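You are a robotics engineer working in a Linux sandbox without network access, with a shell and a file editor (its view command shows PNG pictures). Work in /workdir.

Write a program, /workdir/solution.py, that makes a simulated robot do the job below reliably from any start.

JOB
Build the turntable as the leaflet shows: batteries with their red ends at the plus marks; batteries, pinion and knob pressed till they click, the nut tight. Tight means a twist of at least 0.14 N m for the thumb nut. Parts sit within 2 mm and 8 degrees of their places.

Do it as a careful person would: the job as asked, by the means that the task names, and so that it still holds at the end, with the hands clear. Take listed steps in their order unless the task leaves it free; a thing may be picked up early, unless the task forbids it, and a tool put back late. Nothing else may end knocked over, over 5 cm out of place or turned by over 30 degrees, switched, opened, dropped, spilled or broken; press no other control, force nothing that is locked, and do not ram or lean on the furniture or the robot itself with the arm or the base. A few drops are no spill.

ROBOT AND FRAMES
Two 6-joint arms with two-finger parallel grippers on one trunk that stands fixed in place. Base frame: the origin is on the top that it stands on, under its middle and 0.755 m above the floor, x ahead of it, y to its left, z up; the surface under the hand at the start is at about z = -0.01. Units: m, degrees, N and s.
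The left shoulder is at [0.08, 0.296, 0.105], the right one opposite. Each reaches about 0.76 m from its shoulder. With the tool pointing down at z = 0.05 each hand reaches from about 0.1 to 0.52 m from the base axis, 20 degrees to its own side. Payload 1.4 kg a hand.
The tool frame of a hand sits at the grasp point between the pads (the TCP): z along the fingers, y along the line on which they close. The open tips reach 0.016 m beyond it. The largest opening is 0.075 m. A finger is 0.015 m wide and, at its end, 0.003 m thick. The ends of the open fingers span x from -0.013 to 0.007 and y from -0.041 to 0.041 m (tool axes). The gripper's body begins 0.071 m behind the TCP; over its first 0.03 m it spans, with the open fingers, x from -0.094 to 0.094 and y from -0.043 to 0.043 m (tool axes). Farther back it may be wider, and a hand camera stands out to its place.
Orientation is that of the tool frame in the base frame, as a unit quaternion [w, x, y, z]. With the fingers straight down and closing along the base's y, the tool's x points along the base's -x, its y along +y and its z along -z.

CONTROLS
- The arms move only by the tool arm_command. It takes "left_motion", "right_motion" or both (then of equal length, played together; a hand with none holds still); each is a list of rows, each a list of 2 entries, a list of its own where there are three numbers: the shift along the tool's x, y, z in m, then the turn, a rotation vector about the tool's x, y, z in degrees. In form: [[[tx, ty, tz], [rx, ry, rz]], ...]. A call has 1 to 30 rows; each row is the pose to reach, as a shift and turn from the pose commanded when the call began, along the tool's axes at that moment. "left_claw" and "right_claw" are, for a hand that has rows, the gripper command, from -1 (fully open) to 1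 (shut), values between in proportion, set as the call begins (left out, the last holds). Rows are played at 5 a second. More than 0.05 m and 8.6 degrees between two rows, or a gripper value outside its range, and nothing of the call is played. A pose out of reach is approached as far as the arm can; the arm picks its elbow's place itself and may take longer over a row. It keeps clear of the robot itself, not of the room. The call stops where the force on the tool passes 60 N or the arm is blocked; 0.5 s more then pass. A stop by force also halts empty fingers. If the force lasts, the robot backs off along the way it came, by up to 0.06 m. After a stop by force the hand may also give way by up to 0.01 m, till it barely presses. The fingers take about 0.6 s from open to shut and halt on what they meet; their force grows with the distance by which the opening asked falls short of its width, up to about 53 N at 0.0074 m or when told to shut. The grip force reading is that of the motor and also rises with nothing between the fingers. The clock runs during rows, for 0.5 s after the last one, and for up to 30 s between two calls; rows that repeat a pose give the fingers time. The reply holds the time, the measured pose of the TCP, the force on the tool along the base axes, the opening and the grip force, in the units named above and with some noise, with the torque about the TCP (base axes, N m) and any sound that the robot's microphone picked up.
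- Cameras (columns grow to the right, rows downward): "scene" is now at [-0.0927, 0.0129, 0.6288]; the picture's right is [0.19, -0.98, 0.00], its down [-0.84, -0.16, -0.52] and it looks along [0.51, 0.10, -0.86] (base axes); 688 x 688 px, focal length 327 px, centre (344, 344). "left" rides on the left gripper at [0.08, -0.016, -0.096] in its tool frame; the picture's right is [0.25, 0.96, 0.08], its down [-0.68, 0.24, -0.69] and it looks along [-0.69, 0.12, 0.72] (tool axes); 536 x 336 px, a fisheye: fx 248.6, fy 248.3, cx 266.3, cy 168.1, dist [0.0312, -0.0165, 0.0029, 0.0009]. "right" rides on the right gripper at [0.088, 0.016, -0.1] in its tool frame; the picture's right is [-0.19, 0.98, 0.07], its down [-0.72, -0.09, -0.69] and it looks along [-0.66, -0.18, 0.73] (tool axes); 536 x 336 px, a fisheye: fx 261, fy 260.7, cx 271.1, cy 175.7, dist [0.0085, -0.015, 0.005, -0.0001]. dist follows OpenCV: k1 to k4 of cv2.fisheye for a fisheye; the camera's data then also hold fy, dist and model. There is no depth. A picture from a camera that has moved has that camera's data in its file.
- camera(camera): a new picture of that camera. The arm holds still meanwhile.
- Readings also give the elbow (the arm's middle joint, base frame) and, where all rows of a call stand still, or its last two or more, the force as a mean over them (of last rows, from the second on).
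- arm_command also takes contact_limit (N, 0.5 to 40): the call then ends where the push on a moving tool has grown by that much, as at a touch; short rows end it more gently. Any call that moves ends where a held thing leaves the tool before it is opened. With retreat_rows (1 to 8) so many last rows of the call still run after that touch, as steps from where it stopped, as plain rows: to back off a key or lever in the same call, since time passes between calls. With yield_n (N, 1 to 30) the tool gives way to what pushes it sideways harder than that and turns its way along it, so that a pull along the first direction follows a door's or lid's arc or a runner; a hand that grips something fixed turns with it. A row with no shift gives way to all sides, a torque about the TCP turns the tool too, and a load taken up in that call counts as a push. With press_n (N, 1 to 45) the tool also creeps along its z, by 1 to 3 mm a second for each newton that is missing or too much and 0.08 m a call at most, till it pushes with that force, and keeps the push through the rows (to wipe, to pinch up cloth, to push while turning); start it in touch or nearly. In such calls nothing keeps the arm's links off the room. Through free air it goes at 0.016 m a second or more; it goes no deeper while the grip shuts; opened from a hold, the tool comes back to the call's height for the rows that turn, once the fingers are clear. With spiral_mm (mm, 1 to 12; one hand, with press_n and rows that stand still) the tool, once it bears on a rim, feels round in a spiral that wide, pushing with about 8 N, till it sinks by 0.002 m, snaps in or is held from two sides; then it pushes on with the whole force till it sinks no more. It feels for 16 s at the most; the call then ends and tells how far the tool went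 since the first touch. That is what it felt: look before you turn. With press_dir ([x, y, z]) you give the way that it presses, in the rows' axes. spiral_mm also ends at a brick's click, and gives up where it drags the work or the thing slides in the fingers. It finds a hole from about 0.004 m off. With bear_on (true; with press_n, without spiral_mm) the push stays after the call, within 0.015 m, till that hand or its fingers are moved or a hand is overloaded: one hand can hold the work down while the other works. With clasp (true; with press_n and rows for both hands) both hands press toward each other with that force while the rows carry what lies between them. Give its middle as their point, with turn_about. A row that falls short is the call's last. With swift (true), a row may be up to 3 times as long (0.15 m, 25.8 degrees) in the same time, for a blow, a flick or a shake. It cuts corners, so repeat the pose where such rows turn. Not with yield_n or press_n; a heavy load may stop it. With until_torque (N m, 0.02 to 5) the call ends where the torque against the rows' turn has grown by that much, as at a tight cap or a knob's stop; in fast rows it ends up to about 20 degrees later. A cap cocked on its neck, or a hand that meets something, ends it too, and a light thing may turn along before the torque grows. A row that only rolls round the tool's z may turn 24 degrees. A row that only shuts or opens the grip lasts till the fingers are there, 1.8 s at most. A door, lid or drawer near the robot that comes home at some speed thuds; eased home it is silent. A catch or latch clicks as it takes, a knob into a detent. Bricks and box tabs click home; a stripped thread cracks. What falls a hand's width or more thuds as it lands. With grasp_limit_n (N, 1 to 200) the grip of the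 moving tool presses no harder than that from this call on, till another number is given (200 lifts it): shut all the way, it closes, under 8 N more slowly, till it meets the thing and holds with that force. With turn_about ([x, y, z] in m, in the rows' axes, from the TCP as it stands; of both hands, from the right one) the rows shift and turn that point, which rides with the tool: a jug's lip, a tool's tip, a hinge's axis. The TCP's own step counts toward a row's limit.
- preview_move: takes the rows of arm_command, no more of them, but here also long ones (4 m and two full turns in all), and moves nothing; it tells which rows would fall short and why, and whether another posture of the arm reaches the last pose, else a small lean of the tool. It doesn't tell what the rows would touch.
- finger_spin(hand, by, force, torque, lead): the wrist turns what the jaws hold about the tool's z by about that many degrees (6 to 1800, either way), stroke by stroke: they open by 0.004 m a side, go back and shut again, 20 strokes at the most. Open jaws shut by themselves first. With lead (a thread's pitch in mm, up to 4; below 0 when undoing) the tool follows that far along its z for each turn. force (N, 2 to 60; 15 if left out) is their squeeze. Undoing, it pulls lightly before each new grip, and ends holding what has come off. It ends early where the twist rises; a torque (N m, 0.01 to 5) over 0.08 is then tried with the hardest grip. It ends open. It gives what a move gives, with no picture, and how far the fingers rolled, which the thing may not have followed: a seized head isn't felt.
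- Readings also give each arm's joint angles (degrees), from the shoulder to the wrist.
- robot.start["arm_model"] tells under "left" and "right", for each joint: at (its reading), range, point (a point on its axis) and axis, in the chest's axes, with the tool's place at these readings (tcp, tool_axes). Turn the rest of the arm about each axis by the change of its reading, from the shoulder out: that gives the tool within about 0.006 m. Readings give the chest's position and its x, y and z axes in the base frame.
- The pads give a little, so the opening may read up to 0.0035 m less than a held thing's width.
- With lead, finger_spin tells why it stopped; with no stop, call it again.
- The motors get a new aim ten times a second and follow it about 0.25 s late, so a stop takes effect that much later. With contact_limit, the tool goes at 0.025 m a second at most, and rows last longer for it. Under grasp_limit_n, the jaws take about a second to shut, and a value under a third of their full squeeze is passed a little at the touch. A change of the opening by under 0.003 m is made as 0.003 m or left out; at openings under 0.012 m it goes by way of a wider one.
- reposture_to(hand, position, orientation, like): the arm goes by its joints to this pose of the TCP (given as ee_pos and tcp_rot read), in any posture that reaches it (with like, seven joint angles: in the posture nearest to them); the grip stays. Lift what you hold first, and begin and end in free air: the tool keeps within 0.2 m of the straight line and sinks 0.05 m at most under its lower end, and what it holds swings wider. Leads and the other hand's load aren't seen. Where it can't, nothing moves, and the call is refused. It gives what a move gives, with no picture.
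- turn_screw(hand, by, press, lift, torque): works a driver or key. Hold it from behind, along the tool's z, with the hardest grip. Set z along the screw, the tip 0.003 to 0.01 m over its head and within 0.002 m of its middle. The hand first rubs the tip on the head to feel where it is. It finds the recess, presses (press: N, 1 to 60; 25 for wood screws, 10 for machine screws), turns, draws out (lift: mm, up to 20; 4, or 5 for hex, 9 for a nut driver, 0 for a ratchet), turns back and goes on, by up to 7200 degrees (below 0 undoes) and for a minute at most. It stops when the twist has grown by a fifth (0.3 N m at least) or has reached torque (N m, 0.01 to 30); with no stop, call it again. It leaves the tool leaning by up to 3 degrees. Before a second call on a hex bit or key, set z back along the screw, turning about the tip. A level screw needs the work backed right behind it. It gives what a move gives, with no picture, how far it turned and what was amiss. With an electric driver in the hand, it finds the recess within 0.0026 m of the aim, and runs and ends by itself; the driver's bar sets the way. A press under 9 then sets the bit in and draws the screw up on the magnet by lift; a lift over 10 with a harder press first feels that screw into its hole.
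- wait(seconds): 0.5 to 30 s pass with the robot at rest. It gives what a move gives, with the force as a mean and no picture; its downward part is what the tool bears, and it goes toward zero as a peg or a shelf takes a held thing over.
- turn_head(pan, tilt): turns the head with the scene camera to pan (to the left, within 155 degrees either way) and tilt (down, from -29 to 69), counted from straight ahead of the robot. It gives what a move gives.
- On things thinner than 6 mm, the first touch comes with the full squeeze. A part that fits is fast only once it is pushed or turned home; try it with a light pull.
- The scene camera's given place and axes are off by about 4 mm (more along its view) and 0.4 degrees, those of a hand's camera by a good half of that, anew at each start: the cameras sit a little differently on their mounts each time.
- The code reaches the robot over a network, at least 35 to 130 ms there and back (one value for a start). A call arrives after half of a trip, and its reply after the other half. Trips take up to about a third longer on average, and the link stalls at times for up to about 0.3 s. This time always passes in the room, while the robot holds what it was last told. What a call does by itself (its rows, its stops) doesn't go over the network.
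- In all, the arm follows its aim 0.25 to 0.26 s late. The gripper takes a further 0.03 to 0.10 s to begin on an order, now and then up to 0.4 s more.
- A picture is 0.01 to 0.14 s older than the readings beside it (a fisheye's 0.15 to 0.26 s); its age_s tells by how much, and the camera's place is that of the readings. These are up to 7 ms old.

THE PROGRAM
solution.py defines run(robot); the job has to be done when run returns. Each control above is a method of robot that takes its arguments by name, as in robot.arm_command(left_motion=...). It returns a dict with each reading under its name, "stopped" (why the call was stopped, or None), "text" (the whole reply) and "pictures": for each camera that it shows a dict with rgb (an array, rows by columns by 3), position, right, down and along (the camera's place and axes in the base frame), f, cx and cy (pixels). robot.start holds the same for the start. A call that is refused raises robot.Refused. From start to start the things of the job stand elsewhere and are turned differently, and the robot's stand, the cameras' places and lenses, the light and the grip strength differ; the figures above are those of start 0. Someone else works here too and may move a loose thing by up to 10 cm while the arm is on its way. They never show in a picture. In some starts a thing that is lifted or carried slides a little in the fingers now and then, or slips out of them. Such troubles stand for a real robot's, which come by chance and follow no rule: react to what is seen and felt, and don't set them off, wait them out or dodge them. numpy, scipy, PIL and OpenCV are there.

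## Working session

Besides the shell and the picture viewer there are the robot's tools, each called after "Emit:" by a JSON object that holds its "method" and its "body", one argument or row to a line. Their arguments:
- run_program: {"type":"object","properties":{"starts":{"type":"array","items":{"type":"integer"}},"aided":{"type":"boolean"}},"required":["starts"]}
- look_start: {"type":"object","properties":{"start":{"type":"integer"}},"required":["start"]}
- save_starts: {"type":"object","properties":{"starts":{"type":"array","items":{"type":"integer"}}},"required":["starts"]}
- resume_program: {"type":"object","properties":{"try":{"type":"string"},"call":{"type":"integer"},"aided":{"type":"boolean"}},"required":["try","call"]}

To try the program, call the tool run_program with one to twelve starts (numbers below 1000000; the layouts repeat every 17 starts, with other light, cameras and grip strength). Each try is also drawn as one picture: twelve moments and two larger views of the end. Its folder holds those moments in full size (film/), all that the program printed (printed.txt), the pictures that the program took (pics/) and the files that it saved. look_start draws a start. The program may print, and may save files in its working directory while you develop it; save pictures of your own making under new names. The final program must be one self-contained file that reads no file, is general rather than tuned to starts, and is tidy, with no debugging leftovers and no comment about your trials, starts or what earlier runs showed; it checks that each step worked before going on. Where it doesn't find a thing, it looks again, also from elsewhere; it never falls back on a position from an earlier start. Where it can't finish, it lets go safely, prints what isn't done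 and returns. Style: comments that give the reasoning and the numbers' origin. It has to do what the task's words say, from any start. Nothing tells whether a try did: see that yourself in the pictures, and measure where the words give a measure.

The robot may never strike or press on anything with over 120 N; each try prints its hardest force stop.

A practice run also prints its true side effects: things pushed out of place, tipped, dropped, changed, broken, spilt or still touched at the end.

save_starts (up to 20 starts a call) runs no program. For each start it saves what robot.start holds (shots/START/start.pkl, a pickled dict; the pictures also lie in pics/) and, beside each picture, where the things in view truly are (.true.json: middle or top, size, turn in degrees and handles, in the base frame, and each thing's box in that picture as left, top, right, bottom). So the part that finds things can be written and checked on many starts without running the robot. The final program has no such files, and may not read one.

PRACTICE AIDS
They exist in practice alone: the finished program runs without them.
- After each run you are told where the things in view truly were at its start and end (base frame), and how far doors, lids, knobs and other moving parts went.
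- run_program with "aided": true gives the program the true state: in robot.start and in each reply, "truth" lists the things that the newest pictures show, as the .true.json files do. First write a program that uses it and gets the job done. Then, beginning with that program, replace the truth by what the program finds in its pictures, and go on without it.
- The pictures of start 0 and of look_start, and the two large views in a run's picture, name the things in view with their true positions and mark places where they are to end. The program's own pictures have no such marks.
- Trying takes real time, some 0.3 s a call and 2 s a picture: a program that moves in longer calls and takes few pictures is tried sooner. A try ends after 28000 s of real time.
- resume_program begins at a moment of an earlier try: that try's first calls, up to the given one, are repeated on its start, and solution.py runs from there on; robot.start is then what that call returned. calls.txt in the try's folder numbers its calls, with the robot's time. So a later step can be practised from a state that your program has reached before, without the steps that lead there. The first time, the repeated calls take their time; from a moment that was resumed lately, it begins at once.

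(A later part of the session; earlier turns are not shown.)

```bash
cd /workdir && cat src/60_arm* src/65_search*
```

```text
# ----------------------------------------------------------------------------
# One arm with its camera.
# ----------------------------------------------------------------------------

def read_pose(reply, side):
    pose = shift(*reply[side + "_ee_pos"])
    pose[:3, :3] = Rotation.from_quat(np.roll(reply[side + "_tcp_rot"], -1)).as_matrix()
    return pose


def camera_pose(data):
    pose = shift(*data["position"])
    pose[:3, :3] = Rotation.from_matrix(np.c_[data["right"], data["down"], data["along"]]).as_matrix()
    return pose


def as_rows(moves):
    return [[(move[:3] * MM).tolist(), move[3:].tolist()] for move in np.round(moves, 2)]


class Arm:
    def __init__(self, robot, side, room):
        self.robot, self.side, self.room = robot, side, room
        self.links = Linkage(side)
        self.rest = self.lookout(40 if side == "left" else 0)
        self.other = None
        self.gains = np.ones(3)
        # The part in the fingers, its pose in the tool frame as last seen, and as it was gripped.
        self.held = self.grip = self.first_grip = None
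        self.clicked = False
        self.note(robot.start)
        self.aim = self.reading  # the commanded pose, but for an unknown constant
        self.data = robot.start["pictures"].get(side) or robot.camera(camera=side)["pictures"][side]
        self.given_mount = self.mount = inverse(self.reading) @ camera_pose(self.data)

    def note(self, reply):
        self.reading = read_pose(reply, self.side)
        self.width = reply[self.side + "_gripper_width"] / MM
        self.force, self.moment = (np.array(reply[self.side + name]) for name in ("_wrist_force", "_moment"))
        if self.held:
            self.held.pose = self.pose @ self.grip
        return reply

    @property
    def pose(self):
        """Where the tool truly is, as well as that is known."""
        return self.links.true_pose(self.reading)

    def look(self):
        self.data = self.robot.camera(camera=self.side)["pictures"][self.side]
        self.reading = camera_pose(self.data) @ inverse(self.given_mount)
        return self.develop(self.data, self.width)

    def develop(self, data, width):
        """A picture from the camera's data, with the calibration as it is now."""
        tool = self.links.true_pose(camera_pose(data) @ inverse(self.given_mount))
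        return Picture(data, tool @ self.mount, self.gains, (finger_solids(width), tool))

    def send(self, moves, width=None, **options):
        """One arm_command, with rows given as steps for nudged()."""
        options[self.side + "_motion"] = as_rows(moves)
        if width is not None:
            options[self.side + "_claw"] = float(np.clip(1 - 2 * width / OPEN, -1, 1))
        expected = nudged(self.reading, moves[-1])
        try:
            reply = self.note(self.robot.arm_command(**options))
        except self.robot.Refused as refusal:
            raise Trouble(f"a move was refused: {refusal}") from None
        self.aim = self.reading if reply["stopped"] else nudged(self.aim, moves[-1])
        self.clicked |= "snap" in reply["text"] or "click" in reply["text"]
        harmless = "torque grew" if self.held else "left the tool"
        if reply["stopped"] and harmless not in reply["stopped"]:
            raise Trouble(reply["stopped"])
        if "out of reach" in reply["text"] and length(difference(expected, self.reading)) > 15:
            raise Trouble("a pose was out of reach")
        return reply

    def play(self, poses, width=None, **options):
        """One move through these poses. Rows count from the last command, not from where the
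        soft joints have come to rest, so rows taken from the reading also cancel the sag."""
        return self.send([difference(self.reading, self.links.reading(pose)) for pose in poses], width, **options)

    def reaches(self, pose, spare):
        """Whether the robot would come down to this pose, with so many mm to spare toward its own body."""
        nearer = shift(*spare * MM * unit((self.links.base - pose[:3, 3]) * [1, 1, 0])) @ pose
        poses = [*self.links.sweep(self.pose, self.links.raised(pose, 60), pace=4), shift(z=15 * MM) @ nearer, nearer]
        moves = [difference(self.reading, self.links.reading(each)) for each in poses]
        return "body" not in self.robot.preview_move(**{self.side + "_motion": as_rows(moves)})["text"]

    def follow(self, poses, **options):
        for first in range(0, len(poses), 30):
            self.play(poses[first:first + 30], **options)

    def slide(self, target, step=0.02, **options):
        """A straight move in rows of at most this length and 6 degrees."""
        start = self.pose
        move = difference(start, target)
        count = int(max(length(move[:3]) * MM / step, length(move[3:]) / 6)) + 1
        self.follow([nudged(start, move * k / count) for k in range(1, count + 1)] + [target], **options)

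    def lift(self, height):
        self.follow([self.links.raised(self.pose, rise) for rise in (*np.arange(15, height, 15), height, height)])

    def settle(self, target, within, tries=3):
        """Repeats a move till friction leaves the tool this near (mm) to its target."""
        for _ in range(tries):
            if length(difference(self.pose, target) * [1, 1, 0.6, 0.5, 0.5, 0.3]) > within:
                self.slide(target)

    def set_fingers(self, width, rows=2, **options):
        self.send(np.zeros((rows, 6)), width, **options)

    def holds(self, kind):
        """Whether the opening is that of such a part; the pads give by up to 3.5 mm."""
        return -4.5 < self.width - kind.width < 2

    # The force reading is mostly friction. How far the command has run ahead of the
    # tool tells a touch much better: one millimetre is about one newton.

    @property
    def lead(self):
        """The command as seen from the tool."""
        return inverse(self.reading) @ self.aim

    def lag(self, free_lead):
        """How far (mm) the tool has been held up since it had this lead."""
        return ((self.reading @ free_lead)[2, 3] - self.aim[2, 3]) / MM

    def command(self, aim):
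        """Moves the command itself, 10 mm a row at most."""
        move = difference(self.aim, aim)
        return self.send([*np.linspace(0, move, 2 + int(length(move) / 8))[1:], move])

    def sink(self, depth, most_lag, sideways=lambda: np.zeros(2)):
        """Goes down by this depth (mm) or till the tool is held up, and returns the lag.
        Each step also goes sideways() mm."""
        free_lead, lowest = self.lead, self.pose[2, 3] - depth * MM
        while self.lag(free_lead) < most_lag and self.pose[2, 3] > lowest:
            self.play([shift(*sideways() * MM, -2.5 * MM) @ self.pose] * 2)
            if self.lag(free_lead) < 0.6:
                free_lead = self.lead
        return self.lag(free_lead)

    def press(self, point, least, most):
        """Pushes a point of the tool frame down with the least force, and ever harder till it has clicked."""
        start, tool = self.aim, self.reading
        for force in np.arange(5, most + 1, 5):
            self.command(self.links.pushing(start, tool, point, -force * UP))
            # The robot halts at 60 N.
            if (self.clicked and force >= least) or length(self.force) > 52:
                break
        # What has clicked sits about 2 mm deeper, and mustn't be pulled out again.
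        self.command(shift(z=-2 * MM * self.clicked) @ start)

    def lookout(self, swivel, yaw=0):
        """A high pose near the arm's own foot, where it meets nothing even in an unknown room."""
        return self.links.upright(swivel, 0.2, 0.15, yaw)

    def park(self):
        if length(difference(self.pose, self.rest)) > 25:
            self.fly(self.rest)

    def travel(self, target, width=None):
        self.other.park()
        self.fly(target, width)

    def fly(self, target, width=None):
        """A move through the air that keeps clear of things."""
        for share in (1, 0.5, 0.2):
            way = free_way(self, target, max(self.width, width or 0), share)
            log('way', share, len(way or []))
            if way:
                return self.follow(way, width=width)
        raise Trouble("there is no free way for the hand")


# ----------------------------------------------------------------------------
# Finding things: colours, seen from above, suggest places; fitted outlines decide.
# ----------------------------------------------------------------------------

SURE = 0.62  # parts get marks from about 0.5 up, shadows and other things up to 0.6
CELL = 2.5 * MM
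TABLE = np.mgrid[-0.1:0.7:CELL, -0.65:0.85:CELL, 0:1].transpose(1, 2, 3, 0)[:, :, 0]


def from_above(pictures, images, heights):
    """The mean of some images, one for each picture, over the table's cells.

    Near views count most, and nan stands for pixels that tell nothing.
    """
    points = TABLE + np.multiply.outer(heights, UP)
    total, weights = np.zeros(TABLE.shape[:2]), np.full(TABLE.shape[:2], 0.02)
    for picture, image in zip(pictures, images):
        # Farther off than twice the camera's height, the view is too flat to be of use.
        cell, reach = (picture.eye - TABLE[0, 0])[:2] / CELL, 2 * abs(picture.eye[2]) / CELL
        near = tuple(slice(max(0, int(middle - reach)), int(middle + reach) + 1) for middle in cell)
        values = picture.sample(picture.pixels(points[near]), np.float32(np.where(picture.clear > 0.5, image, np.nan)))
        weight = ~np.isnan(values) * (0.2 / length(points[near] - picture.eye)) ** 4
        total[near] += weight * np.nan_to_num(values)
        weights[near] += weight
    return np.float32(total / weights)


def around(reach):
    """x and y (mm) of a square of cells round the origin."""
    count = int(reach / CELL)
    return np.mgrid[-count:count + 1, -count:count + 1] * CELL / MM


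def find_board(room, pictures):
    """Places the board where its near edge and its notch best divide blue from wood."""
    blueness = [np.tanh(4 * (picture.smooth @ [-1, 0, 1]) / (picture.smooth @ [1, 0, 1] + 0.1) + 0.4)
                for picture in pictures]
    seen = from_above(pictures, blueness, room.level)
    x, y = around(0.62)
    shape = np.float32(board_covers(x, y))
    border = (shape - cv2.GaussianBlur(shape, (0, 0), 15 * MM / CELL)) * (x < 120) * (abs(y) < 540)

    def match(yaw):
        turned = cv2.warpAffine(border, cv2.getRotationMatrix2D((len(x) // 2,) * 2, yaw, 1), x.shape)
        _, score, _, cell = cv2.minMaxLoc(cv2.filter2D(seen, -1, turned, borderType=cv2.BORDER_CONSTANT))
        return score, yaw, cell[::-1]

    _, yaw, _ = max(map(match, np.arange(-30.0, 31, 3)))
    _, yaw, cell = max(map(match, np.arange(yaw - 2, yaw + 2.1, 0.25)))
    room.board.pose = placed(turn(z=yaw), TABLE[cell] + room.level * UP)


def balance_colours(arm, pictures):
    """Sets a camera's gains so that the board comes out in its own blue."""
    room = arm.room
    points = TABLE[board_covers(*room.on_board(TABLE)) & room.is_open(TABLE)][::7] + room.level * UP
    colours = np.vstack([picture.colours_at(points)[picture.sees(points)] for picture in pictures])
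    blueness = colours[:, 2] - colours[:, 0]
    arm.gains = arm.gains * BOARD_BLUE / np.median(colours[blueness > np.percentile(blueness, 30)], axis=0)


def patches(room, seen, radius, count):
    """The places where a round patch of this radius stands out most in a view from above."""
    distance = np.hypot(*around(radius + 0.015)) * MM
    inside, outside = distance < radius, (distance > radius) & (distance < radius + 0.015)
    score = cv2.filter2D(seen * room.is_open(TABLE), -1, inside / inside.sum() - outside / outside.sum())
    places = []
    for _ in range(count):
        place = TABLE[np.unravel_index(score.argmax(), score.shape)]
        places.append(place + room.ground(place) * UP)
        score[length(TABLE - place) < radius + 0.012] = -1
    return places


def blotted(cells, shape):
    """A mask of this shape that covers a cloud of cells and the small gaps between them."""
    cells, mask = cells.round().astype(int), np.zeros(shape, np.uint8)
    mask[tuple(cells[((cells >= 0) & (cells < shape)).all(1)].T)] = 1
    return cv2.morphologyEx(mask, cv2.MORPH_CLOSE, None)


def sight(room, part, picture, doubt, slide=0, nudge=np.zeros(6)):
    """Fits a part near its last pose, after a nudge and after sliding its outline by up to so many px."""
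    solids, others = part.kind.solids, [picture.hand, *room.beside(part)]
    start, reaches = nudged(part.pose, nudge), (6, 4, 2.5)
    if slide:
        start = slid(picture, solids, start, others, slide)
        # If the outline fits best over there, the part may well be there.
        doubt = doubt + np.outer(*[difference(part.pose, start)] * 2)
    if slide > 20:
        reaches = (10, *reaches)
    return Fit(picture, solids, part.pose, doubt, others, reaches, start)


def find_big(room, kind, pictures):
    """The housing or the platter, in pictures whose poses may still be some degrees off."""
    grey = kind.solids[0].shades.mean()
    images = [likeness(picture.smooth, grey, hue_spread=0.12, shade_spread=1.5) for picture in pictures]
    places = patches(room, from_above(pictures, images, room.level + FLOOR * MM), kind.radius, 3)
    # The fit takes in a turn of 8 degrees; turns nearly square to the board are tried first.
    # The round platter is turned about a point beside its middle, so as to try other distances.
    aside = shift(0.03 * (kind is PLATTER))
    for skew, place in itertools.product((0, 15, -15, 30, -30, 45), places):
        rim = place + 0.1 * circle(24)
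        views = sorted(pictures, key=lambda view: -view.sees(rim).mean() / length(view.eye - place))[:3]
        guesses = [Part(kind, placed(room.board.pose, place) @ turn(z=skew + 90 * k) @ aside) for k in range(4)]
        fits = [sight(room, guess, view, spread(30, 30, 6, 10), slide=40) for guess in guesses for view in views]
        best = max(fits, key=lambda fit: fit.support * (fit.count > 80))
        log('big', kind.name, skew, np.array([fit.support for fit in fits]))
        if best.support > 0.7 and best.count > 80:
            return Part(kind, placed(turn(z=heading(best.pose[:3, 0])), np.r_[best.pose[:2, 3], place[2]]))
    return None


def resemblance(room, part, pose, picture):
    """How well the picture's colours agree with those of the part at this pose, from 0 to 1."""
    kind = part.kind
    core = apply(pose, kind.middle + 0.7 * (kind.skin[::1 + len(kind.skin) // 80] - kind.middle))
    rays = unit(core - picture.eye)
    depth, colours = cast_rays([(kind.solids, pose)], picture.eye, rays)
    shown = picture.sees(core) & (depth < cast_rays(room.beside(part), picture.eye, rays)[0])
    alike = likeness(picture.colours_at(core)[shown], colours[shown], 0.5, 2.0 if kind.solids[0].mirrors else 1.0)
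    return alike.sum() / max(shown.sum(), len(core) / 2)


def mark_of(room, part, fit, picture):
    """How much a fit looks like the part, by its edges and its colours, from 0 to 1."""
    return (fit.support + fit.weakest) / 2 * resemblance(room, part, fit.pose, picture) ** 0.4


def postures(room, kind, body, place):
    """The ways in which a part may rest with this body of it over a place."""
    turns = [turn(z=spin) for spin in ((0, 30, 60) if kind is RED_GEAR else (0,))]
    if kind.rolls:
        turns += [turn(z=yaw) @ turn(y=90) for yaw in range(0, 360, 24)]
    grounds = room.ground(place + kind.reach * circle(12))
    rests = list(itertools.product(turns, set(grounds)))
    if len(rests) > len(turns):
        # It may also lean on the board's edge.
        downhill = unit((grounds.mean() - grounds) @ circle(12))
        rests += [(swing(UP, UP + downhill * np.ptp(grounds) / kind.reach) @ pose, grounds.min()) for pose in turns]
    poses = []
    for pose, ground in rests:
        x, y, _ = place - apply(pose, UP * (body.bottom + body.top) / 2)
        poses.append(placed(pose, (x, y, ground - apply(pose, kind.skin)[:, 2].min())))
    return poses


def lay_to_rest(room, part):
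    """Takes a tilt and a height out of a part's pose that are more likely the fit's error than true."""
    axis, flat = part.pose[:3, 2], room.is_flat_under(part)
    nearest = UP * np.sign(axis[2]) if abs(axis[2]) > 0.7 else unit(axis * [1, 1, 0])
    if np.radians(angle_between(axis, nearest)) * part.kind.reach < (5 if flat else 2.5) * MM:
        part.pose = about(part.middle, swing(axis, nearest)) @ part.pose
    sunk = room.ground(part.middle) - apply(part.pose, part.kind.skin)[:, 2].min()
    part.pose = shift(z=flat * max(0, sunk - 1 * MM)) @ part.pose


def near_views(pictures, place):
    """Up to three pictures that show a place from about as near as any does."""
    views = sorted((view for view in pictures if view.sees(place + 0.015 * circle(8)).all()),
                   key=lambda view: length(view.eye - place))
    return [view for view in views[:3] if length(view.eye - place) < 1.5 * length(views[0].eye - place)]


def rate(room, part, views):
    """Fits a guess to some pictures, and gives it a mark from 0 to 1."""
    if not views:
        return 0
    # The guess may be off by much of the part's length, but hardly in height.
    part.pose = sight(room, part, views[0], part.spread(20, 1.5, 6, 10), slide=18).pose
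    doubt, marks, counts = part.spread(5, 2, 8, 10), [0], [1]
    for view in views:
        fit = sight(room, part, view, doubt, slide=6)
        marks.append(mark_of(room, part, fit, view))
        counts.append(fit.count)
        if max(marks) < 0.25:
            break
        if view is views[0] or fit.support > 0.5:
            part.pose, doubt = fit.pose, fit.doubt + part.spread(1.5, 0.7, 0.3, 0.3)
    return np.average(marks, weights=counts)


def plausibility(room, part):
    """Under 1 for a guess that cuts into something known, that lies although such parts
    mostly stand, or that is where a hand has gone in vain."""
    kind, points = part.kind, apply(inverse(part.pose), room.points())
    inside = (length(points[:, :2]) < kind.radius - 3 * MM) & (abs(points[:, 2] - kind.height / 2) < kind.height / 2)
    lying = {BATTERY: 1, POST: 0.95, KNOB: 0.95}.get(kind, 0.8)
    misses = sum(length(place - part.middle) < 0.02 for place in room.missed)
    return (0.75 if inside.sum() > 5 else 1) * (lying if part.pose[2, 2] < 0.7 else 1) * 0.9 ** min(misses, 3)


def search(room, kind, pictures):
    """The mark and the best guess for a part of this kind that isn't known yet."""
    known, best = room.points(without=room.board), (0, None)
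    hidden = [cv2.resize(blotted(view.pixels(known)[:, ::-1] / 4 - 0.4, view.size[::-1] // 4), view.size)
              for view in pictures]

    def suggest(body, cue):
        images = (np.where(mask, np.nan, cue(view, body)) for view, mask in zip(pictures, hidden))
        # At this height there is the body, whether it stands or lies.
        seen = from_above(pictures, images, room.ground(TABLE) + min(body.top, 2 * kind.radius) - 2 * MM)
        seen *= 1 - blotted((known - TABLE[0, 0])[:, :2] / CELL, seen.shape)
        return [(body, place) for place in patches(room, seen, body.radius, 8)]

    def colour(view, body):
        return likeness(view.smooth, body.shades[1], 0.5, 0.9) * view.standing_out

    def shape(view, body):
        return view.roundness(0.8 * view.focal[0] * body.radius / (view.eye[2] - room.level))

    def seeds():
        by_colour = [*itertools.chain(*zip(*(suggest(body, colour) for body in kind.solids[:2])))]
        yield from by_colour[:4]
        # Bright metal takes on the colours of what is round it.
        yield from suggest(kind.solids[0], shape)
        yield from by_colour[4:]

    for body, place in seeds():
        views = near_views(pictures, place)
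        for pose in postures(room, kind, body, place):
            part = Part(kind, pose)
            mark = rate(room, part, views)
            if mark > best[0]:
                best = max(best, (mark * plausibility(room, part), part), key=lambda entry: entry[0])
        log('search', kind.name, place * 1e3, best[0])
        if best[0] > SURE:
            break
    return best
```

```bash
cd /workdir && cat src/75_survey* src/80_plan*
```

```text
# ----------------------------------------------------------------------------
# Getting to know the table.
# ----------------------------------------------------------------------------

def look_round(arms, offset):
    """Pictures from the lookouts, as (arm, data). The right arm only turns its hand toward its wall."""
    lookouts = {"left": [(swivel, 0) for swivel in (-70, -50, -25, 0, 25, 50, 75, 100)],
                "right": [(70, 0), (50, 0), (25, 0), (10, -90), (10, -45), (0, 0)]}
    shots = []
    for arm in arms:
        for swivel, yaw in lookouts[arm.side]:
            view = arm.lookout(swivel, yaw + offset)
            arm.follow(arm.links.sweep(arm.pose, view) + [view])
            arm.look()
            shots.append((arm, arm.data))
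    return shots


def developed(shots, only=None):
    return [arm.develop(data, OPEN) for arm, data in shots if only in (arm, None)]


def get_bearings(room, arms):
    """Finds the board, the housing and the platter, and calibrates the arms on them. Returns the pictures."""
    for arm in arms:
        arm.follow(arm.links.sweep(arm.pose, arm.lookout(arm.links.joints(arm.pose)[0])), width=OPEN)
        calibrate_mount(arm)
    shots = []
    for offset in (0, 20, -20):
        shots += look_round(arms, offset)
        find_board(room, developed(shots))
        for arm in arms:
            balance_colours(arm, developed(shots, arm))
        room.housing = find_big(room, HOUSING, developed(shots))
        platter = find_big(room, PLATTER, developed(shots))
        if room.housing and platter:
            break
    else:
        raise Trouble("the housing or the platter isn't to be seen")
    room.parts += [room.housing, platter]
    calibrate_links(room, arms, platter)
    room.board.pose[2, 3] = room.housing.pose[2, 3]
    find_board(room, developed(shots))
    return developed(shots)


def photograph(arms, point, height, side=UP):
    """A list with a picture of a point, taken from about this side; empty if no arm gets there."""
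    for arm in sorted(arms, key=lambda arm: length(arm.links.base - point)):
        options, space = [], Space(arm)
        for yaw, pitch, roll, angle in itertools.product(
                range(-120, 121, 20), (-20, 0, 20, 35), (-25, 0, 25), (22, 32)):
            view = viewpoint(arm, point, height, yaw, pitch, roll, angle)
            off_side = angle_between((view @ arm.mount)[:3, 3] - point, side)
            options.append((length(np.array([off_side / 25, pitch / 25, roll / 25, yaw / 150])) ** 2, view))
        _, view = cheapest(options, lambda view: 2 * space.cost(view, OPEN, enough=0.025), limit=2 * CRAMPED)
        if view is not None:
            with contextlib.suppress(Trouble):
                arm.travel(view, OPEN)
                return [arm.look()]
    log('no view', point)
    return []


def survey(room, arms, stagger=0.0):
    """Pictures all over the open table, in a winding order. Each covers about 0.15 m each way."""
    spots = np.array([(x, y + stagger, 0) for row, y in enumerate(np.linspace(-0.5, 0.5, 8))
                      for x in np.linspace(-0.27, 0.1, 4)[::(-1) ** row] - stagger / 2])
    spots = [spot for spot in apply(room.board.pose, spots)
             if room.is_open(spot) and all(length((spot - arm.links.base)[:2]) > 0.09 for arm in arms)]
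    return [picture for spot in spots for picture in photograph(arms, spot, 0.125)]


def close_ups(arms, point, sides):
    return [picture for side in sides for picture in photograph(arms, point, 0.075, side)]


def hollowness(kind, pose, picture):
    """How much darker than its rim the middle of a part's underside is."""
    middle, rim = (np.median(picture.colours_at(apply(pose, radius * circle(12))))
                   for radius in (1.5 * MM, 0.75 * kind.radius))
    return np.log((rim + 0.05) / (middle + 0.05))


def tell_ends(room, arms, part):
    """A lying knob or post has about the same outline either way round. But the knob has a dark hole
    in its underside and the post a bright ball on its top, so each end is looked at."""
    axis, marks = part.pose[:3, 2], []
    for side, spin in ((axis, 180), (-axis, 0)):
        flip = about(UP * part.kind.top * MM / 2, turn(x=spin))
        for picture in close_ups(arms, part.middle, [UP + 1.2 * side]):
            pose = sight(room, part, picture, part.spread(4, 2, 4, 6), slide=10).pose
            marks.append((hollowness(part.kind, pose @ flip, picture), part.pose @ flip))
    log('ends', [mark for mark, _ in marks])
    _, part.pose = max(marks, key=lambda entry: entry[0], default=(0, part.pose))


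def find(room, arms, kind, pictures):
    """Adds one more part of a kind to the room. A doubtful guess gets close pictures, and after
    every two of those the table is photographed anew. The list of pictures grows."""
    # The more pictures have failed to show anything better, the less of a mark a guess needs.
    for attempt, needed in enumerate((SURE, 0.54, 0.5, 0.47, 0.44, 0.42, 0.4, 0.37, 0.34)):
        mark, part = search(room, kind, pictures)
        log('FIND', kind.name, attempt, round(mark, 2), part and part.middle * 1e3, part and part.pose[:3, 2])
        if mark > needed:
            lay_to_rest(room, part)
            if kind in (KNOB, POST) and part.pose[2, 2] < 0.7:
                tell_ends(room, arms, part)
            room.parts.append(part)
            return
        if part and attempt % 3 < 2:
            pictures += close_ups(arms, part.middle, UP + apply(turn(z=70 * attempt), [(0, 0.8, 0), (0, -0.8, 0)]))
        else:
            pictures += survey(room, arms, 0.07 * np.cos(attempt))
    raise Trouble(f"a {kind.name} isn't to be seen")


def find_again(room, arms, part):
    """Looks for a part that has been moved or has fallen, beginning round its last place."""
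    room.parts = [other for other in room.parts if other is not part]
    room.missed.append(part.middle)
    middle = np.r_[part.middle[:2], room.level]
    pictures = [picture for spot in (middle, *(middle + 0.08 * circle(8)[::2]))
                for picture in photograph(arms, spot, 0.125)]
    if part is room.housing or part.kind is PLATTER:
        found = find_big(room, part.kind, pictures) or find_big(room, part.kind, survey(room, arms))
        if not found:
            raise Trouble(f"the {part.kind.name} isn't to be seen")
        room.parts.append(part)
        room.place(part, found.pose)
    else:
        find(room, arms, part.kind, pictures)


def find_plus_sides(room, pictures):
    """For each bay, the side in y that is redder: there are the plus mark and a red end plate."""
    sides = []
    for x in BAYS:
        redness = 0
        patch = np.array(list(itertools.product(range(x - 5, x + 6, 2), range(26, 46, 2), [FLOOR]))) * MM
        ends = [apply(room.housing.pose, patch * [1, side, 1]) for side in (1, -1)]
        for picture in pictures:
            if picture.sees(np.vstack(ends)).all():
                change = (picture.colours_at(ends[0]) - picture.colours_at(ends[1])).mean(0)
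                redness += change @ [2, -1, -1] / length(picture.eye - ends[0][0]) ** 4
        log('redness', redness)
        sides.append(1 if redness > 0 else -1)
    return sides


# ----------------------------------------------------------------------------
# Planning how a part gets to its seat: in one go, or by way of free spots on the
# table, where it is stood up, turned round or left for the other arm.
# ----------------------------------------------------------------------------

PINCH = 11 * MM  # along the tool's z, the middle of the patch with which the fingertips hold
TIPS = np.array([(x, y, 16) for x in (-5, 7) for y in (-1, 1)])  # mm, but y is only a side
SPINS = np.array([turn(z=spin) for spin in range(0, 360, 6)])
HEADROOM = 10  # mm by which a hand must be able to rise straight from the table
SPARE, SPARE_AT_SEAT = 14, 5  # mm by which the fingers open wider than a part


def grips(kind, fine):
    """(lean, height): the hand leans about the line on which the fingers close, and they hold the
    part this high (mm) on its axis. Near the table a hand leans by little more than 45 degrees,
    so leans near 45 serve to stand a part up. The fine ones are for parts in cramped places."""
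    upright, halfway = (0, 12, 24, 36), (43, 47, 52)
    lying = np.arange(60, 136, 7.5 if fine else 15) if kind.rolls else ()
    found = [(lean, kind.top / 2) for lean in lying]
    if kind is BATTERY:
        found += [(lean, kind.top / 2) for lean in halfway]
        found += itertools.product((*halfway, *lying) if fine else (), (8, kind.top - 8))
    else:
        for lean in upright + halfway:
            corner = 5 * np.cos(np.radians(lean)) + 7 * np.sin(np.radians(lean))
            found.append((lean, min(kind.top - 2, kind.top - kind.depth + corner)))
    return sorted({(side * lean, height) for lean, height in found for side in (-1, 1)})


def opening_for(kind, pose, tool):
    """The opening that lets the fingers, 22 mm broad near their tips, pass a part that may lie askew."""
    skew = np.arcsin(min(0.8, abs(pose[:3, 2] @ tool[:3, 1])))
    return kind.width / np.cos(skew) + 22 * np.tan(skew) + SPARE


def spins_of(pose, square=False):
    """Turns about a part's axis that leave it as it was."""
    return SPINS[::len(SPINS) // 4] if square else turn(z=heading(pose[2, :3])) @ SPINS


def rated(room, kind, tools):
    """(cost, tool pose) for those of some poses in which a hand can hold such a part near the ground."""
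    # Where the fingertips would meet the ground, they have to hold the part higher up.
    tips = (TIPS * [1, kind.width / 2 + 2.5, 1] * MM) @ tools[:, :3, :3].swapaxes(1, 2) + tools[:, None, :3, 3]
    rises = (room.ground(tips) + 0.5 * MM - tips[..., 2]).max(1, initial=0)
    tools[:, 2, 3] += rises
    tilts = np.degrees(np.arccos(-tools[:, 2, 2].clip(-1, 1)))
    costs = (tilts / 20) ** 2 + (rises / MM / 1.5) ** 2 + (tools[:, 2, 1] / 0.3) ** 2
    usable = (tilts < 57) & (rises < 4 * MM)
    return list(zip(costs[usable], tools[usable]))


def grasps(room, kind, pose, grip, skews):
    """(cost, tool pose) for the ways to hold a part at this pose with this grip. The fingers
    may come askew to the part's axis by some angles, as they turn it when they close."""
    lean, height = grip
    pinched = pose @ shift(z=height * MM) @ spins_of(pose, kind is RED_GEAR)
    # The fingers slant out toward their back, and have to fit between the clips of a battery's bay.
    hold = DOWN @ turn(y=lean) @ shift(2 * MM * (kind is BATTERY), 0, -PINCH)
    return [(cost + (skew / 15) ** 2, tool) for skew in skews
            for cost, tool in rated(room, kind, pinched @ turn(x=skew) @ hold)]


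def best_grasp(space, kind, options, opening, leeway, headroom):
    """The cost and the pose of the best of these grasps that has room, and from which the hand can
    rise straight by the headroom (mm). opening is a function of the pose."""
    def cost(tool):
        if space.links.slack(shift(z=headroom * MM) @ tool) < 0:
            return np.inf
        cramp = space.cost(tool, kind.width - 2, opening(tool), daring=0.012)
        failures = sum(length(difference(tool, other)) < 15 for other in space.room.failed)
        return cramp + (space.links.joints(tool)[5] / 150) ** 2 + failures if cramp < leeway * CRAMPED else np.inf

    return cheapest(options, cost, space.refusal)


def free_spots(room, arms, part):
    """Roomy places for a part: some that both arms reach well, and some near where it is."""
    kind, spots = part.kind, TABLE[::8, ::8].reshape(-1, 3)
    spots = spots[(spots[:, 0] > 0.13) & room.is_open(spots) & (room.wall_gaps(spots) > 0.13)]
    spots = spots + np.outer(room.ground(spots), UP)
    gaps = KDTree(room.points(without=part)[:, :2]).query(spots[:, :2])[0] - kind.reach
    uneven = (room.ground(spots[:, None] + (kind.reach + 0.012) * circle(16)) != spots[:, 2:]).mean(1)
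    # The platter is too big to keep off the board's edge, but also to tilt much on it.
    flaws = 8 * short(gaps, 0.06) + np.where(gaps < 0.012, np.inf, uneven * (4 if kind is PLATTER else 1000))
    reaches = np.array([length((spots - arm.links.base)[:, :2]) for arm in arms])
    chosen = []
    for costs in (flaws + (reaches.max(0) / 0.3) ** 4,
                  flaws + ((reaches.min(0) - 0.28) / 0.08) ** 2 + 4 * length(spots - part.middle)):
        for _ in range(4):
            if costs.min() < 30:
                chosen.append(spots[costs.argmin()])
                costs[length(spots - chosen[-1]) < 0.05] = np.inf
    return chosen


def stopovers(room, arms, part):
    """Poses in which a part may be put down on its way."""
    kind, turns = part.kind, []
    if kind is not BATTERY:
        turns += [turn(z=spin) for spin in ((0, 45) if kind is RED_GEAR else (0,))]
    if kind is BATTERY or part.pose[2, 2] < 0.7:
        turns += [turn(z=yaw) @ turn(y=90) for yaw in range(0, 360, 45)]
    poses = []
    for pose, spot in itertools.product(turns, free_spots(room, arms, part)):
        lowest = apply(pose, kind.skin)[:, 2].min()
        poses.append(placed(pose, spot - np.r_[apply(pose, kind.middle)[:2], lowest]))
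    return poses


class Leg:
    """One carry: the arm takes the part with this tool pose, and lets go of it at the stop or in its seat."""

    def __init__(self, part, arm, tool, stop):
        self.part, self.arm, self.tool, self.stop = part, arm, tool, stop


def plan(room, arms, part, seat, leeway, limit):
    """The cost and the first leg of the best way for a part into its seat. The first arm builds."""
    kind, fine = part.kind, leeway > 1
    places = [part.pose, room.housing.pose @ seat.pose, *stopovers(room, arms, part)]
    spaces = {arm: Space(arm, without=part) for arm in arms}
    holds = set(itertools.product(range(len(arms)), grips(kind, fine)))
    # A long part that lies is turned most easily.
    skew = 20 if kind.height > 3 * kind.radius and abs(part.pose[2, 2]) < 0.7 else 10
    skews = skew * np.arange(-2, 3) if fine else (0,)

    @functools.cache
    def options(place, grip):
        found = sorted(grasps(room, kind, places[place], grip, (0,) if place else skews), key=lambda entry: entry[0])
        # Awkward grasps are only worth a thought where there is no choice of the place.
        return [entry for entry in found if entry[0] < found[0][0] + (2 if place > 1 else 12 * leeway)]

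    def least(place, grip):
        return min((cost for cost, _ in options(place, grip)), default=np.inf)

    @functools.cache
    def best(place, hold):
        def opening(tool):
            return kind.width + SPARE_AT_SEAT if place == 1 else opening_for(kind, places[place], tool)

        return best_grasp(spaces[arms[hold[0]]], kind, options(place, hold[1]), opening, leeway,
                          seat.headroom + 6 if place == 1 else HEADROOM)

    # The nodes are places, by their numbers, and holds; each step joins one with the other.
    def steps_from(node):
        for other in range(1, len(places)) if node in holds else holds:
            (arm, grip), place = (node, other) if node in holds else (other, node)
            if place != 1 and length(places[place][:3, 3] - arms[arm].links.base) < (0.5 if place else 0.68):
                yield 2 + 0.3 * arm + least(place, grip), other
            elif place == 1 and arm == 0 and (kind is not BATTERY or grip[1] == kind.top / 2):
                # A leaning hand matters most at the seat, where it has to be exact.
                yield 6 * least(place, grip), other

    def more_cost(a, b):
        hold, place = (a, b) if a in holds else (b, a)
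        return best(place, hold)[0] - least(place, hold[1])

    cost, path = shortest_path(steps_from, more_cost, limit)
    log('plan', kind.name, part.middle * 1e3, round(cost, 1), [(n[0], *np.round(n[1]).tolist()) if n in holds else (places[n][:3, 3] * 1e3).round().tolist() for n in path])
    return cost, path and Leg(part, arms[path[1][0]], best(*path[:2])[1], None if path[2] == 1 else places[path[2]])


def next_leg(room, arms, seat):
    """The first leg for the part that is easiest to bring to a seat."""
    for leeway in (1, 1.3, 3):
        best = np.inf, None
        for part in sorted(room.loose(seat.kind), key=lambda part: length(part.middle - room.housing.middle)):
            best = min(best, plan(room, arms, part, seat, leeway, best[0] - 1), key=lambda entry: entry[0])
        if best[1]:
            return best[1]
    # A part that no hand gets at has most likely been seen wrongly.
    raise Missing(room.loose(seat.kind)[0], "is out of both hands' reach")
```

```bash
cd /workdir && cat src/85_handle* src/90_assemble* src/95_run*
```

```text
# ----------------------------------------------------------------------------
# Picking parts up and putting them down.
# ----------------------------------------------------------------------------

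def see_loose(room, part, picture, slide, doubt=None):
    """Corrects a part's pose by a picture, and returns the doubt that is left."""
    wide = part.spread(6, 2, 1, 5) if room.is_flat_under(part) else part.spread(8, 6, 4, 5)
    fit = sight(room, part, picture, wide if doubt is None else doubt, slide)
    if fit.support < 0.75:
        # The outline may have caught the wrong one of two edges that run side by side.
        other = max((sight(room, part, picture, wide, slide, side * nudge)
                     for nudge in np.linalg.cholesky(wide).T for side in (-1, 1)), key=lambda each: each.support)
        log('NOTE refit', round(fit.support, 2), round(other.support, 2))
        if other.support > fit.support + 0.2:
            fit = other
    mark = mark_of(room, part, fit, picture)
    log('loose', part.kind.name, (fit.pose[:3, 3] - part.pose[:3, 3]) * 1e3, difference(part.pose, fit.pose)[3:], round(fit.support, 2), fit.count, 'mark', round(mark, 2)); show('loose', room, part, fit.pose, picture)
    if mark < 0.27:
        raise Missing(part)
    part.pose = fit.pose
    # From one place of the arm to the next, its errors change a little.
    return fit.doubt + part.spread(1.2, 1.2, 0.2, 1)


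def see_load(arm, picture):
    """Corrects the held part's pose in the fingers. Along the line of sight one picture tells
    little, so the part is taken to be about as it was gripped, unless it has plainly slid."""
    def fit_round(grip, deviations, slide):
        arm.held.pose = arm.pose @ grip
        return sight(arm.room, arm.held, picture, wobble(deviations, shift(z=-PINCH) @ grip), slide)

    fit = fit_round(arm.first_grip, [1.5, 0.7, 1, 0.5, 1, 0.5], 0)
    if fit.support < 0.75:
        moved = max((fit_round(arm.grip, [3, 0.7, 4, 0.5, 8, 0.5], slide) for slide in (0, 18)),
                    key=lambda each: each.support)
        log('slid?', round(moved.support, 2), moved.count, difference(fit.pose, moved.pose))
        if moved.support > fit.support + 0.2:
            fit, arm.first_grip = moved, inverse(arm.pose) @ moved.pose
    arm.held.pose, arm.grip = fit.pose, inverse(arm.pose) @ fit.pose
    log('load', arm.held.kind.name, arm.grip[:3, 3] * 1e3, arm.grip[:3, 2], difference(arm.first_grip, arm.grip), round(fit.support, 2), fit.count); show('load', arm.room, arm.held, fit.pose, picture)


def gripped(pose):
    """How a part at this pose in the tool frame comes to lie between the pads as they close."""
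    axis = pose[:3, 2]
    pose = about(PINCH * UP, swing(axis, axis * [1, 0, 1])) @ pose
    pose = pose @ turn(z=heading(pose[1, :3]) - 90)
    return shift(y=-pose[1, 3]) @ pose


def pick_up(arm, part, tool):
    room, kind = arm.room, part.kind
    hold, opening = inverse(part.pose) @ tool, opening_for(kind, part.pose, tool)

    def above(height, aside=0.0):
        return arm.links.raised(part.pose @ hold @ shift(y=aside), height)

    room.failed.append(tool)
    # A view from the side and one from straight above cross at the part, and so give its height.
    space = Space(arm)
    _, side_view = cheapest([(height / 60 + 0.05 / abs(y), above(height, y))
                             for height in (60, 80) for y in (-0.05, 0.05, -0.03, 0.03)],
                            lambda view: space.cost(view, opening, enough=0.02), limit=CRAMPED)
    arm.travel(above(60) if side_view is None else side_view, opening)
    doubt = see_loose(room, part, arm.look(), 20)
    arm.travel(above(40))
    doubt = see_loose(room, part, arm.look(), 6, doubt)
    for _ in range(3):
        arm.settle(above(10 + kind.depth / 2), 1)
        # A last correction sideways would let the hand sag, so the way ends going down.
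        for height in (4, 0):
            arm.slide(above(height))
        part.pose = sight(room, part, arm.look(), doubt).pose
        log('at grasp', difference(above(0), arm.pose)); truth_of(room, part)
        if length(difference(above(0), arm.pose)[:3] * [1, 0.7, 1]) < 2.3:
            break
    arm.set_fingers(0, rows=5)
    if arm.width > kind.width + 2:
        # The fingertips may have caught a wider step just below.
        arm.set_fingers(opening, rows=3)
        arm.slide(above(3))
        arm.set_fingers(0, rows=5)
    if not arm.holds(kind):
        arm.set_fingers(opening)
        raise Missing(part)
    room.failed.pop()
    arm.held = part
    arm.grip = arm.first_grip = gripped(inverse(arm.pose) @ part.pose)
    arm.lift(50)
    see_load(arm, arm.look())


def best_release(arm, poses, spare, headroom, preference=lambda tool: 0):
    """Of some poses for the held part, the one that leaves the hand the most room."""
    kind = arm.held.kind
    options = [(cost + preference(tool), tool) for cost, tool in rated(arm.room, kind, poses @ inverse(arm.grip))]
    cost, tool = best_grasp(Space(arm), kind, options, lambda _: kind.width + spare, 3, headroom)
    if tool is None:
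        raise Trouble(f"the hand has no room to let go of the {kind.name}")
    log('release', round(cost, 1), arm.links.joints(tool))
    return tool @ arm.grip


def let_go(arm, spare):
    part, arm.held = arm.held, None
    arm.set_fingers(part.kind.width + spare, rows=3)
    clear = arm.links.raised(arm.pose, 45)
    arm.lift(45)
    # The robot halts where a finger that still touched the part comes off it.
    arm.settle(clear, 10)


def put_down(arm, stops):
    """Sets the held part on the table, at one of these poses."""
    part = arm.held
    pose = best_release(arm, np.vstack([stop @ spins_of(stop, part.kind is RED_GEAR) for stop in stops]), SPARE, 0)
    arm.travel(arm.links.raised(pose @ inverse(arm.grip), 50))
    see_load(arm, arm.look())
    for height in (25, 10):
        arm.slide(arm.links.raised(pose @ inverse(arm.grip), height))
    # A hand that still presses would jump down as it opens.
    arm.lift(arm.sink(25, 2))
    log('down', (part.pose[:3, 3] - pose[:3, 3]) * 1e3)
    part.pose = placed(pose, np.r_[part.pose[:2, 3], pose[2, 3]])
    let_go(arm, SPARE)
    see_loose(arm.room, part, arm.look(), 12)
    truth_of(arm.room, part)


# ----------------------------------------------------------------------------
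# Building parts in.
# ----------------------------------------------------------------------------

# Friction leaves the tool up to 2 mm off its command, depending on the way it came. Coming the
# same way each time makes that error the same, so it can be taken out. Rows: mm up and sideways.
STROKE = ((10, 0), (16, 0), (17, 4), (14, 2), (11, 0), (8, 0), (5, 0), (2.5, 0), (0, 0), (0, 0))
AIMS = np.mgrid[-4:4.1:0.25, -4:4.1:0.25].transpose(1, 2, 0)  # mm round where a seat is seen
PITCH = 1 * MM  # of the spindle's thread
TIGHT = 0.35  # N m: the 0.14 that is asked for, and on top twice the wrist's friction of 0.1


def see_housing(room, picture, slide=0):
    """Corrects the housing's pose, if the picture shows it well enough. Returns False if it should and doesn't."""
    doubt = spread(15, 3, 0.5, 5) if slide else spread(2, 2, 0.4, 0.4)
    before = room.housing.pose
    room.housing.pose = placed(turn(z=heading(before[:3, 0])), before[:3, 3])
    fit = sight(room, room.housing, picture, doubt, slide)
    seen = fit.support > 0.55 and fit.count > 40
    log('housing', difference(before, fit.pose), round(fit.support, 2), fit.count)
    room.place(room.housing, fit.pose if seen else before)
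    return seen or fit.count <= 40


def see_hole(arm, picture):
    """Turns the held platter's frame to its square hole. The hole mirrors what is below it, so only the
    edges' directions are used: with their angles taken four times, all of a square's sides agree."""
    patch = np.mgrid[-11:11:0.25, -11:11:0.25, PLATTER.top:PLATTER.top + 1].T[0] * MM
    edges = edge_field(picture.sample(picture.pixels(apply(arm.held.pose, patch))))[length(patch[..., :2]) < 11 * MM]
    spin = turn(z=np.angle((edges ** 2 / (abs(edges) + 1e-9)).sum(), deg=True) / 4)
    log('hole', heading(spin[:3, 0]), abs((edges ** 2 / (abs(edges) + 1e-9)).sum()) / abs(edges).sum(), heading((arm.held.pose @ spin)[:3, 0]) % 90); truth_of(arm.room, arm.held)
    arm.grip, arm.first_grip = arm.grip @ spin, arm.first_grip @ spin


class Fitting:
    """The work on one part, from when it is held over the housing till it sits."""

    def __init__(self, arm, seat):
        self.arm, self.seat, self.room, self.part = arm, seat, arm.room, arm.held
        poses = self.room.housing.pose @ seat.pose @ spins_of(seat.pose)
        if seat.kind is PLATTER:
            # Its square hole has to meet the red gear's square.
            see_hole(arm, arm.look())
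            gear, = (part for part in self.room.parts if part.kind is RED_GEAR)
            poses = placed(gear.pose, poses[0, :3, 3]) @ spins_of(gear.pose, square=True)
        # The nut is brought with the wrist turned back, ready to run it on.
        pose = best_release(arm, poses, SPARE_AT_SEAT, seat.headroom,
                            lambda tool: (seat.kind is NUT) * ((arm.links.joints(tool)[5] - 90) / 50) ** 2)
        self.target = placed(inverse(self.room.housing.pose) @ pose, seat.pose[:3, 3])

    def tool_at(self, height):
        """The tool's pose when the part's foot is this high (mm) in the housing, right over its seat."""
        return (self.room.housing.pose @ shift(z=(height - self.seat.place[2]) * MM) @ self.target
                @ inverse(self.arm.grip))

    def offset(self, height):
        """How far (mm) the part's foot is from that place, along the base's axes."""
        place = apply(self.room.housing.pose, np.r_[self.seat.place[:2], height] * MM)
        return (apply(self.part.pose, self.seat.foot) - place) / MM

    def measure(self):
        """Sees the part and the housing in one picture, so that the arm's errors drop out."""
        picture = self.arm.look()
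        see_housing(self.room, picture)
        see_load(self.arm, picture)
        return picture

    def arrive(self):
        """Comes in higher than the spindle, and makes sure that the housing is still there."""
        def high_above():
            return self.arm.links.raised(self.tool_at(self.seat.approach), max(95 - self.seat.approach, 22))

        self.arm.travel(high_above())
        picture = self.arm.look()
        see_load(self.arm, picture)
        if self.seat.kind is PLATTER:
            see_hole(self.arm, picture)
        if not (see_housing(self.room, picture) or see_housing(self.room, picture, slide=30)):
            raise Missing(self.room.housing)
        self.arm.settle(high_above(), 3)

    def stroke(self, move):
        end = shift(*move * MM) @ self.arm.pose
        sideways = unit(np.cross(UP, end[:3, 3] - self.arm.links.base))
        self.arm.play([shift(*(up * UP + aside * sideways) * MM) @ end for up, aside in STROKE])

    def enter(self, entry):
        """Pecks lightly at the likeliest places, till the part sinks below this height."""
        arm, depth = self.arm, min(4, (entry - self.seat.place[2]) / 2)
        arm.settle(self.tool_at(entry + 17), 1.2)
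        self.stroke(-self.offset(entry + 4))
        self.measure()
        log('PECK hover', self.offset(entry))
        aim, move, belief = np.zeros(2), -self.offset(entry - 2), 1 / (1 + length(AIMS) ** 2) ** 2
        for _ in range(20):
            self.stroke(move)
            lag = arm.sink(self.offset(entry - depth - 1)[2], 1.7)
            sight_line = unit(self.part.middle - self.measure().eye)
            height = self.offset(entry)[2]
            log('PECK', aim, self.offset(entry), round(lag, 1), arm.force); truth_of(self.room, self.part)
            if height < -depth or arm.clicked:
                return arm.lift(lag) if lag > 1 else None
            if lag >= 1.7 and height < 4:
                # It rests on the rim, whose height is known: that tells how far from the camera it is.
                self.part.pose = shift(*np.clip(-height, -2, 2) * MM * sight_line / sight_line[2]) @ self.part.pose
                arm.grip = arm.first_grip = inverse(arm.pose) @ self.part.pose
                belief *= 1 - 0.7 * np.exp(-2 * length(AIMS - self.offset(entry)[:2]) ** 2)
            last, aim = aim, AIMS.reshape(-1, 2)[cv2.GaussianBlur(belief, (0, 0), 2).argmax()]
            # Landings scatter by a millimetre, so only part of each miss is made good.
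            move = np.r_[aim - last + 0.6 * (last - self.offset(entry)[:2]), lag]
        raise Trouble(f"the {self.part.kind.name} doesn't find its seat")

    def wiggle(self, twist):
        """Goes once round a small circle, twisting to and fro, to get the part past a step or teeth."""
        start, foot = self.arm.pose, apply(self.part.pose, self.seat.foot)
        self.arm.play([shift(*3 * MM * point) @ about(foot, turn(z=twist * point[1])) @ start
                       for point in np.tile(circle(8), (2, 1))] + [start] * 2)

    def lower(self):
        """Lets the part slide down to its seat, and presses it home."""
        arm, seat = self.arm, self.seat
        height = seat.place[2]
        for _ in range(5):
            lag = arm.sink(self.offset(height - 4)[2], 3, lambda: -0.5 * self.offset(height)[:2])
            self.measure()
            log('LOWER', self.offset(height), round(lag, 1), arm.force); truth_of(self.room, self.part)
            if seat.clicks or self.offset(height)[2] < 2.5:
                break
            self.wiggle(8)
        arm.lift(lag)
        if seat.clicks or seat.kind in (MOTOR, POST):
            arm.press(apply(arm.grip, seat.foot), 15, 70 if seat.clicks else 10)
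            log('PRESS', arm.clicked)

    def push_home(self):
        """Presses on the part's top, in case that the fingers that held it have met the housing first."""
        arm, tips = self.arm, 16 * MM * UP
        top = apply(self.room.housing.pose, self.seat.place * MM)
        top[2] = apply(self.part.pose, self.part.kind.skin)[:, 2].max()
        arm.set_fingers(4, rows=4)  # so the fingertips straddle a round back or a shaft
        for height in (15, 5):
            arm.settle(placed(arm.pose, top + height * MM * UP) @ shift(*-tips), 1)
        arm.lift(arm.sink(12, 3))
        arm.press(tips, 15, 70)
        log('NOTE push_home', arm.clicked)
        arm.lift(30)
        arm.set_fingers(self.part.kind.width + SPARE)
        if not arm.clicked:
            raise Trouble(f"the {self.part.kind.name} doesn't click")

    def check(self):
        """Looks whether the part, let go of, sits where it should. A click is proof enough."""
        room, part, picture = self.room, self.part, self.arm.look()
        see_housing(room, picture)
        part.pose = room.housing.pose @ self.target
        seated = sight(room, part, picture, part.spread(0.7, 1, 2, 3))
        free = sight(room, part, picture, part.spread(0.7, 5, 2, 3), slide=10)
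        fit = free if free.support > seated.support + 0.05 and free.pose[2, 3] > seated.pose[2, 3] else seated
        part.pose = fit.pose
        log('SEAT', part.kind.name, self.offset(self.seat.place[2]), difference(room.housing.pose @ self.target, fit.pose)[3:], round(fit.support, 2), fit.count); truth_of(room, part); show('seat', room, part, fit.pose, picture)
        if fit.support < 0.35 and not self.seat.clicks:
            raise Missing(part)
        if self.offset(self.seat.place[2])[2] > 2.5 and not self.seat.clicks:
            raise Trouble(f"the {part.kind.name} sits too high")
        part.seat = self.target @ turn(z=difference(room.housing.pose @ self.target, fit.pose)[5])
        room.place(room.housing, room.housing.pose)

    def turn_nut(self, angle):
        """Turns the held nut clockwise. The light grip slips before the thread could strip.
        Returns whether the nut has come to bear."""
        arm, start, centre = self.arm, self.arm.pose, self.room.housing.pose[:3, 3]
        arm.set_fingers(0, rows=4, grasp_limit_n=15)
        arm.held = self.part
        rows = [about(centre, turn(z=-step)) @ shift(z=-PITCH * step / 360) @ start for step in steps(0, angle, 8)[1:]]
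        return bool(arm.play(rows, until_torque=0.12)["stopped"])

    def tighten(self):
        """Twists the nut in small steps with the hardest grip. Returns whether it is tight."""
        arm, centre = self.arm, self.room.housing.pose[:3, 3]
        arm.set_fingers(0, rows=3, grasp_limit_n=200)
        twists = [0]
        while len(twists) < 16 and min(twists[-2:]) < TIGHT:
            # The last step is repeated in place, so that one noisy reading doesn't end it.
            arm.play([about(centre, turn(z=-0.7 * (twists[-1] < TIGHT))) @ arm.pose] * 3)
            twists.append(arm.moment[2])
        log('TIGHT', np.array(twists))
        return min(twists[-2:]) >= TIGHT

    def screw_down(self):
        arm, links = self.arm, self.arm.links

        def hold(yaw):
            # Fingertips 7 mm above the nut's seat hold it well from the thread's top to its end.
            return placed(turn(z=yaw) @ DOWN, apply(self.room.housing.pose, (self.seat.place + 23 * UP) * MM))

        space = Space(arm)
        yaws = [links.yaw(hold(yaw)) for yaw in range(0, 360, 6) if space.cost(hold(yaw), 40) < 3]
        arm.sink(3, 2)
        for _ in range(24):
            # 12 degrees are kept for tightening, and a call has 30 rows.
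            bears = self.turn_nut(np.clip(links.yaw(arm.pose) - min(yaws) - 12, 8, 240))
            log('NUT', min(yaws), max(yaws), bears, arm.moment)
            if bears and self.tighten():
                return
            arm.held = None
            arm.set_fingers(40, grasp_limit_n=200)
            arm.follow([hold(yaw) for yaw in np.linspace(links.yaw(arm.pose), max(yaws), 34)])
            see_housing(self.room, arm.look()); truth_of(self.room, self.part)
            arm.settle(hold(max(yaws)), 1)
        raise Trouble("the nut doesn't get tight")

    def build_in(self):
        self.arrive()
        self.arm.clicked = False
        for entry in sorted({self.seat.approach, self.seat.entry}, reverse=True):
            self.enter(entry)
        if self.seat.kind is NUT:
            self.screw_down()
        else:
            self.lower()
        let_go(self.arm, SPARE_AT_SEAT)
        if self.seat.clicks and not self.arm.clicked:
            self.push_home()
        self.check()


# ----------------------------------------------------------------------------
# The job.
# ----------------------------------------------------------------------------

# Parts of plain colours are looked for first, so that the dull ones aren't mistaken for them.
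KIT = (RED_GEAR, BLUE_GEAR, YELLOW_GEAR, *[BATTERY] * 3, *[POST] * 4, KNOB, NUT, MOTOR, PINION)


class Job:
    def __init__(self, robot):
        self.room = Room()
        self.arms = left, right = [Arm(robot, side, self.room) for side in ("left", "right")]
        left.other, right.other = right, left
        self.seats = leaflet_steps((1, 1, 1))  # those still to fill
        self.lost = []

    def prepare(self):
        room, arms = self.room, self.arms
        pictures = get_bearings(room, arms)
        arms.sort(key=lambda arm: length(arm.links.base - room.housing.middle))
        pictures += survey(room, arms)
        plus_sides = find_plus_sides(room, pictures)
        room.housing.kind = Kind("housing", housing_solids(plus_sides))
        self.seats = leaflet_steps(plus_sides)
        for kind in KIT:
            find(room, arms, kind, pictures)

    def free_hands(self):
        """After trouble: draws the hands back, and puts down what they still hold."""
        for arm in self.arms:
            if arm.pose[2, 3] < 0.125:
                with contextlib.suppress(Trouble):
                    arm.lift(40)
            if arm.held:
                arm.set_fingers(0, rows=3, grasp_limit_n=200)
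                if arm.holds(arm.held.kind):
                    put_down(arm, stopovers(self.room, self.arms, arm.held))
                else:
                    self.lost.append(arm.held)
                    arm.held = None

    def carry(self, seat):
        """Brings a part one leg nearer to its seat. Returns whether it sits."""
        leg = next_leg(self.room, self.arms, seat)
        pick_up(leg.arm, leg.part, leg.tool)
        if leg.stop is None:
            Fitting(leg.arm, seat).build_in()
        else:
            put_down(leg.arm, [leg.stop])
        return leg.stop is None

    def fill(self, seat):
        troubled = False
        for _ in range(16):
            try:
                if troubled:
                    self.free_hands()
                while self.lost:
                    find_again(self.room, self.arms, self.lost[-1])
                    self.lost.pop()
                troubled = False
                checkpoint(seat.kind.name, self)
                if self.carry(seat):
                    return
            except Trouble as trouble:
                print(f"Trying again, as {trouble}.")
                log('TROUBLE', trouble); on_trouble()
                troubled = True
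                if isinstance(trouble, Missing):
                    self.lost.append(trouble.part)
        raise Trouble(f"the {seat.kind.name} doesn't get into its place")

    def build(self):
        while self.seats:
            self.fill(self.seats[0])
            seat = self.seats.pop(0)
            if seat.kind is PLATTER:
                # From now on it hides most of the housing, so its edges have to stand in.
                housing = self.room.housing
                housing.kind = Kind("housing", housing.kind.solids + platter_solids(seat.place[2]))
                self.room.parts = [part for part in self.room.parts if part.kind is not PLATTER]


def run(robot):
    job = Job(robot)
    try:
        job.prepare()
        job.build()
        print("The turntable is built.")
    except Trouble as trouble:
        print(f"Stopped, as {trouble}. Not built in:", ", ".join(seat.kind.name for seat in job.seats))
        with contextlib.suppress(Trouble):
            job.free_hands()
    for arm in job.arms:
        with contextlib.suppress(Trouble):
            arm.park()
```

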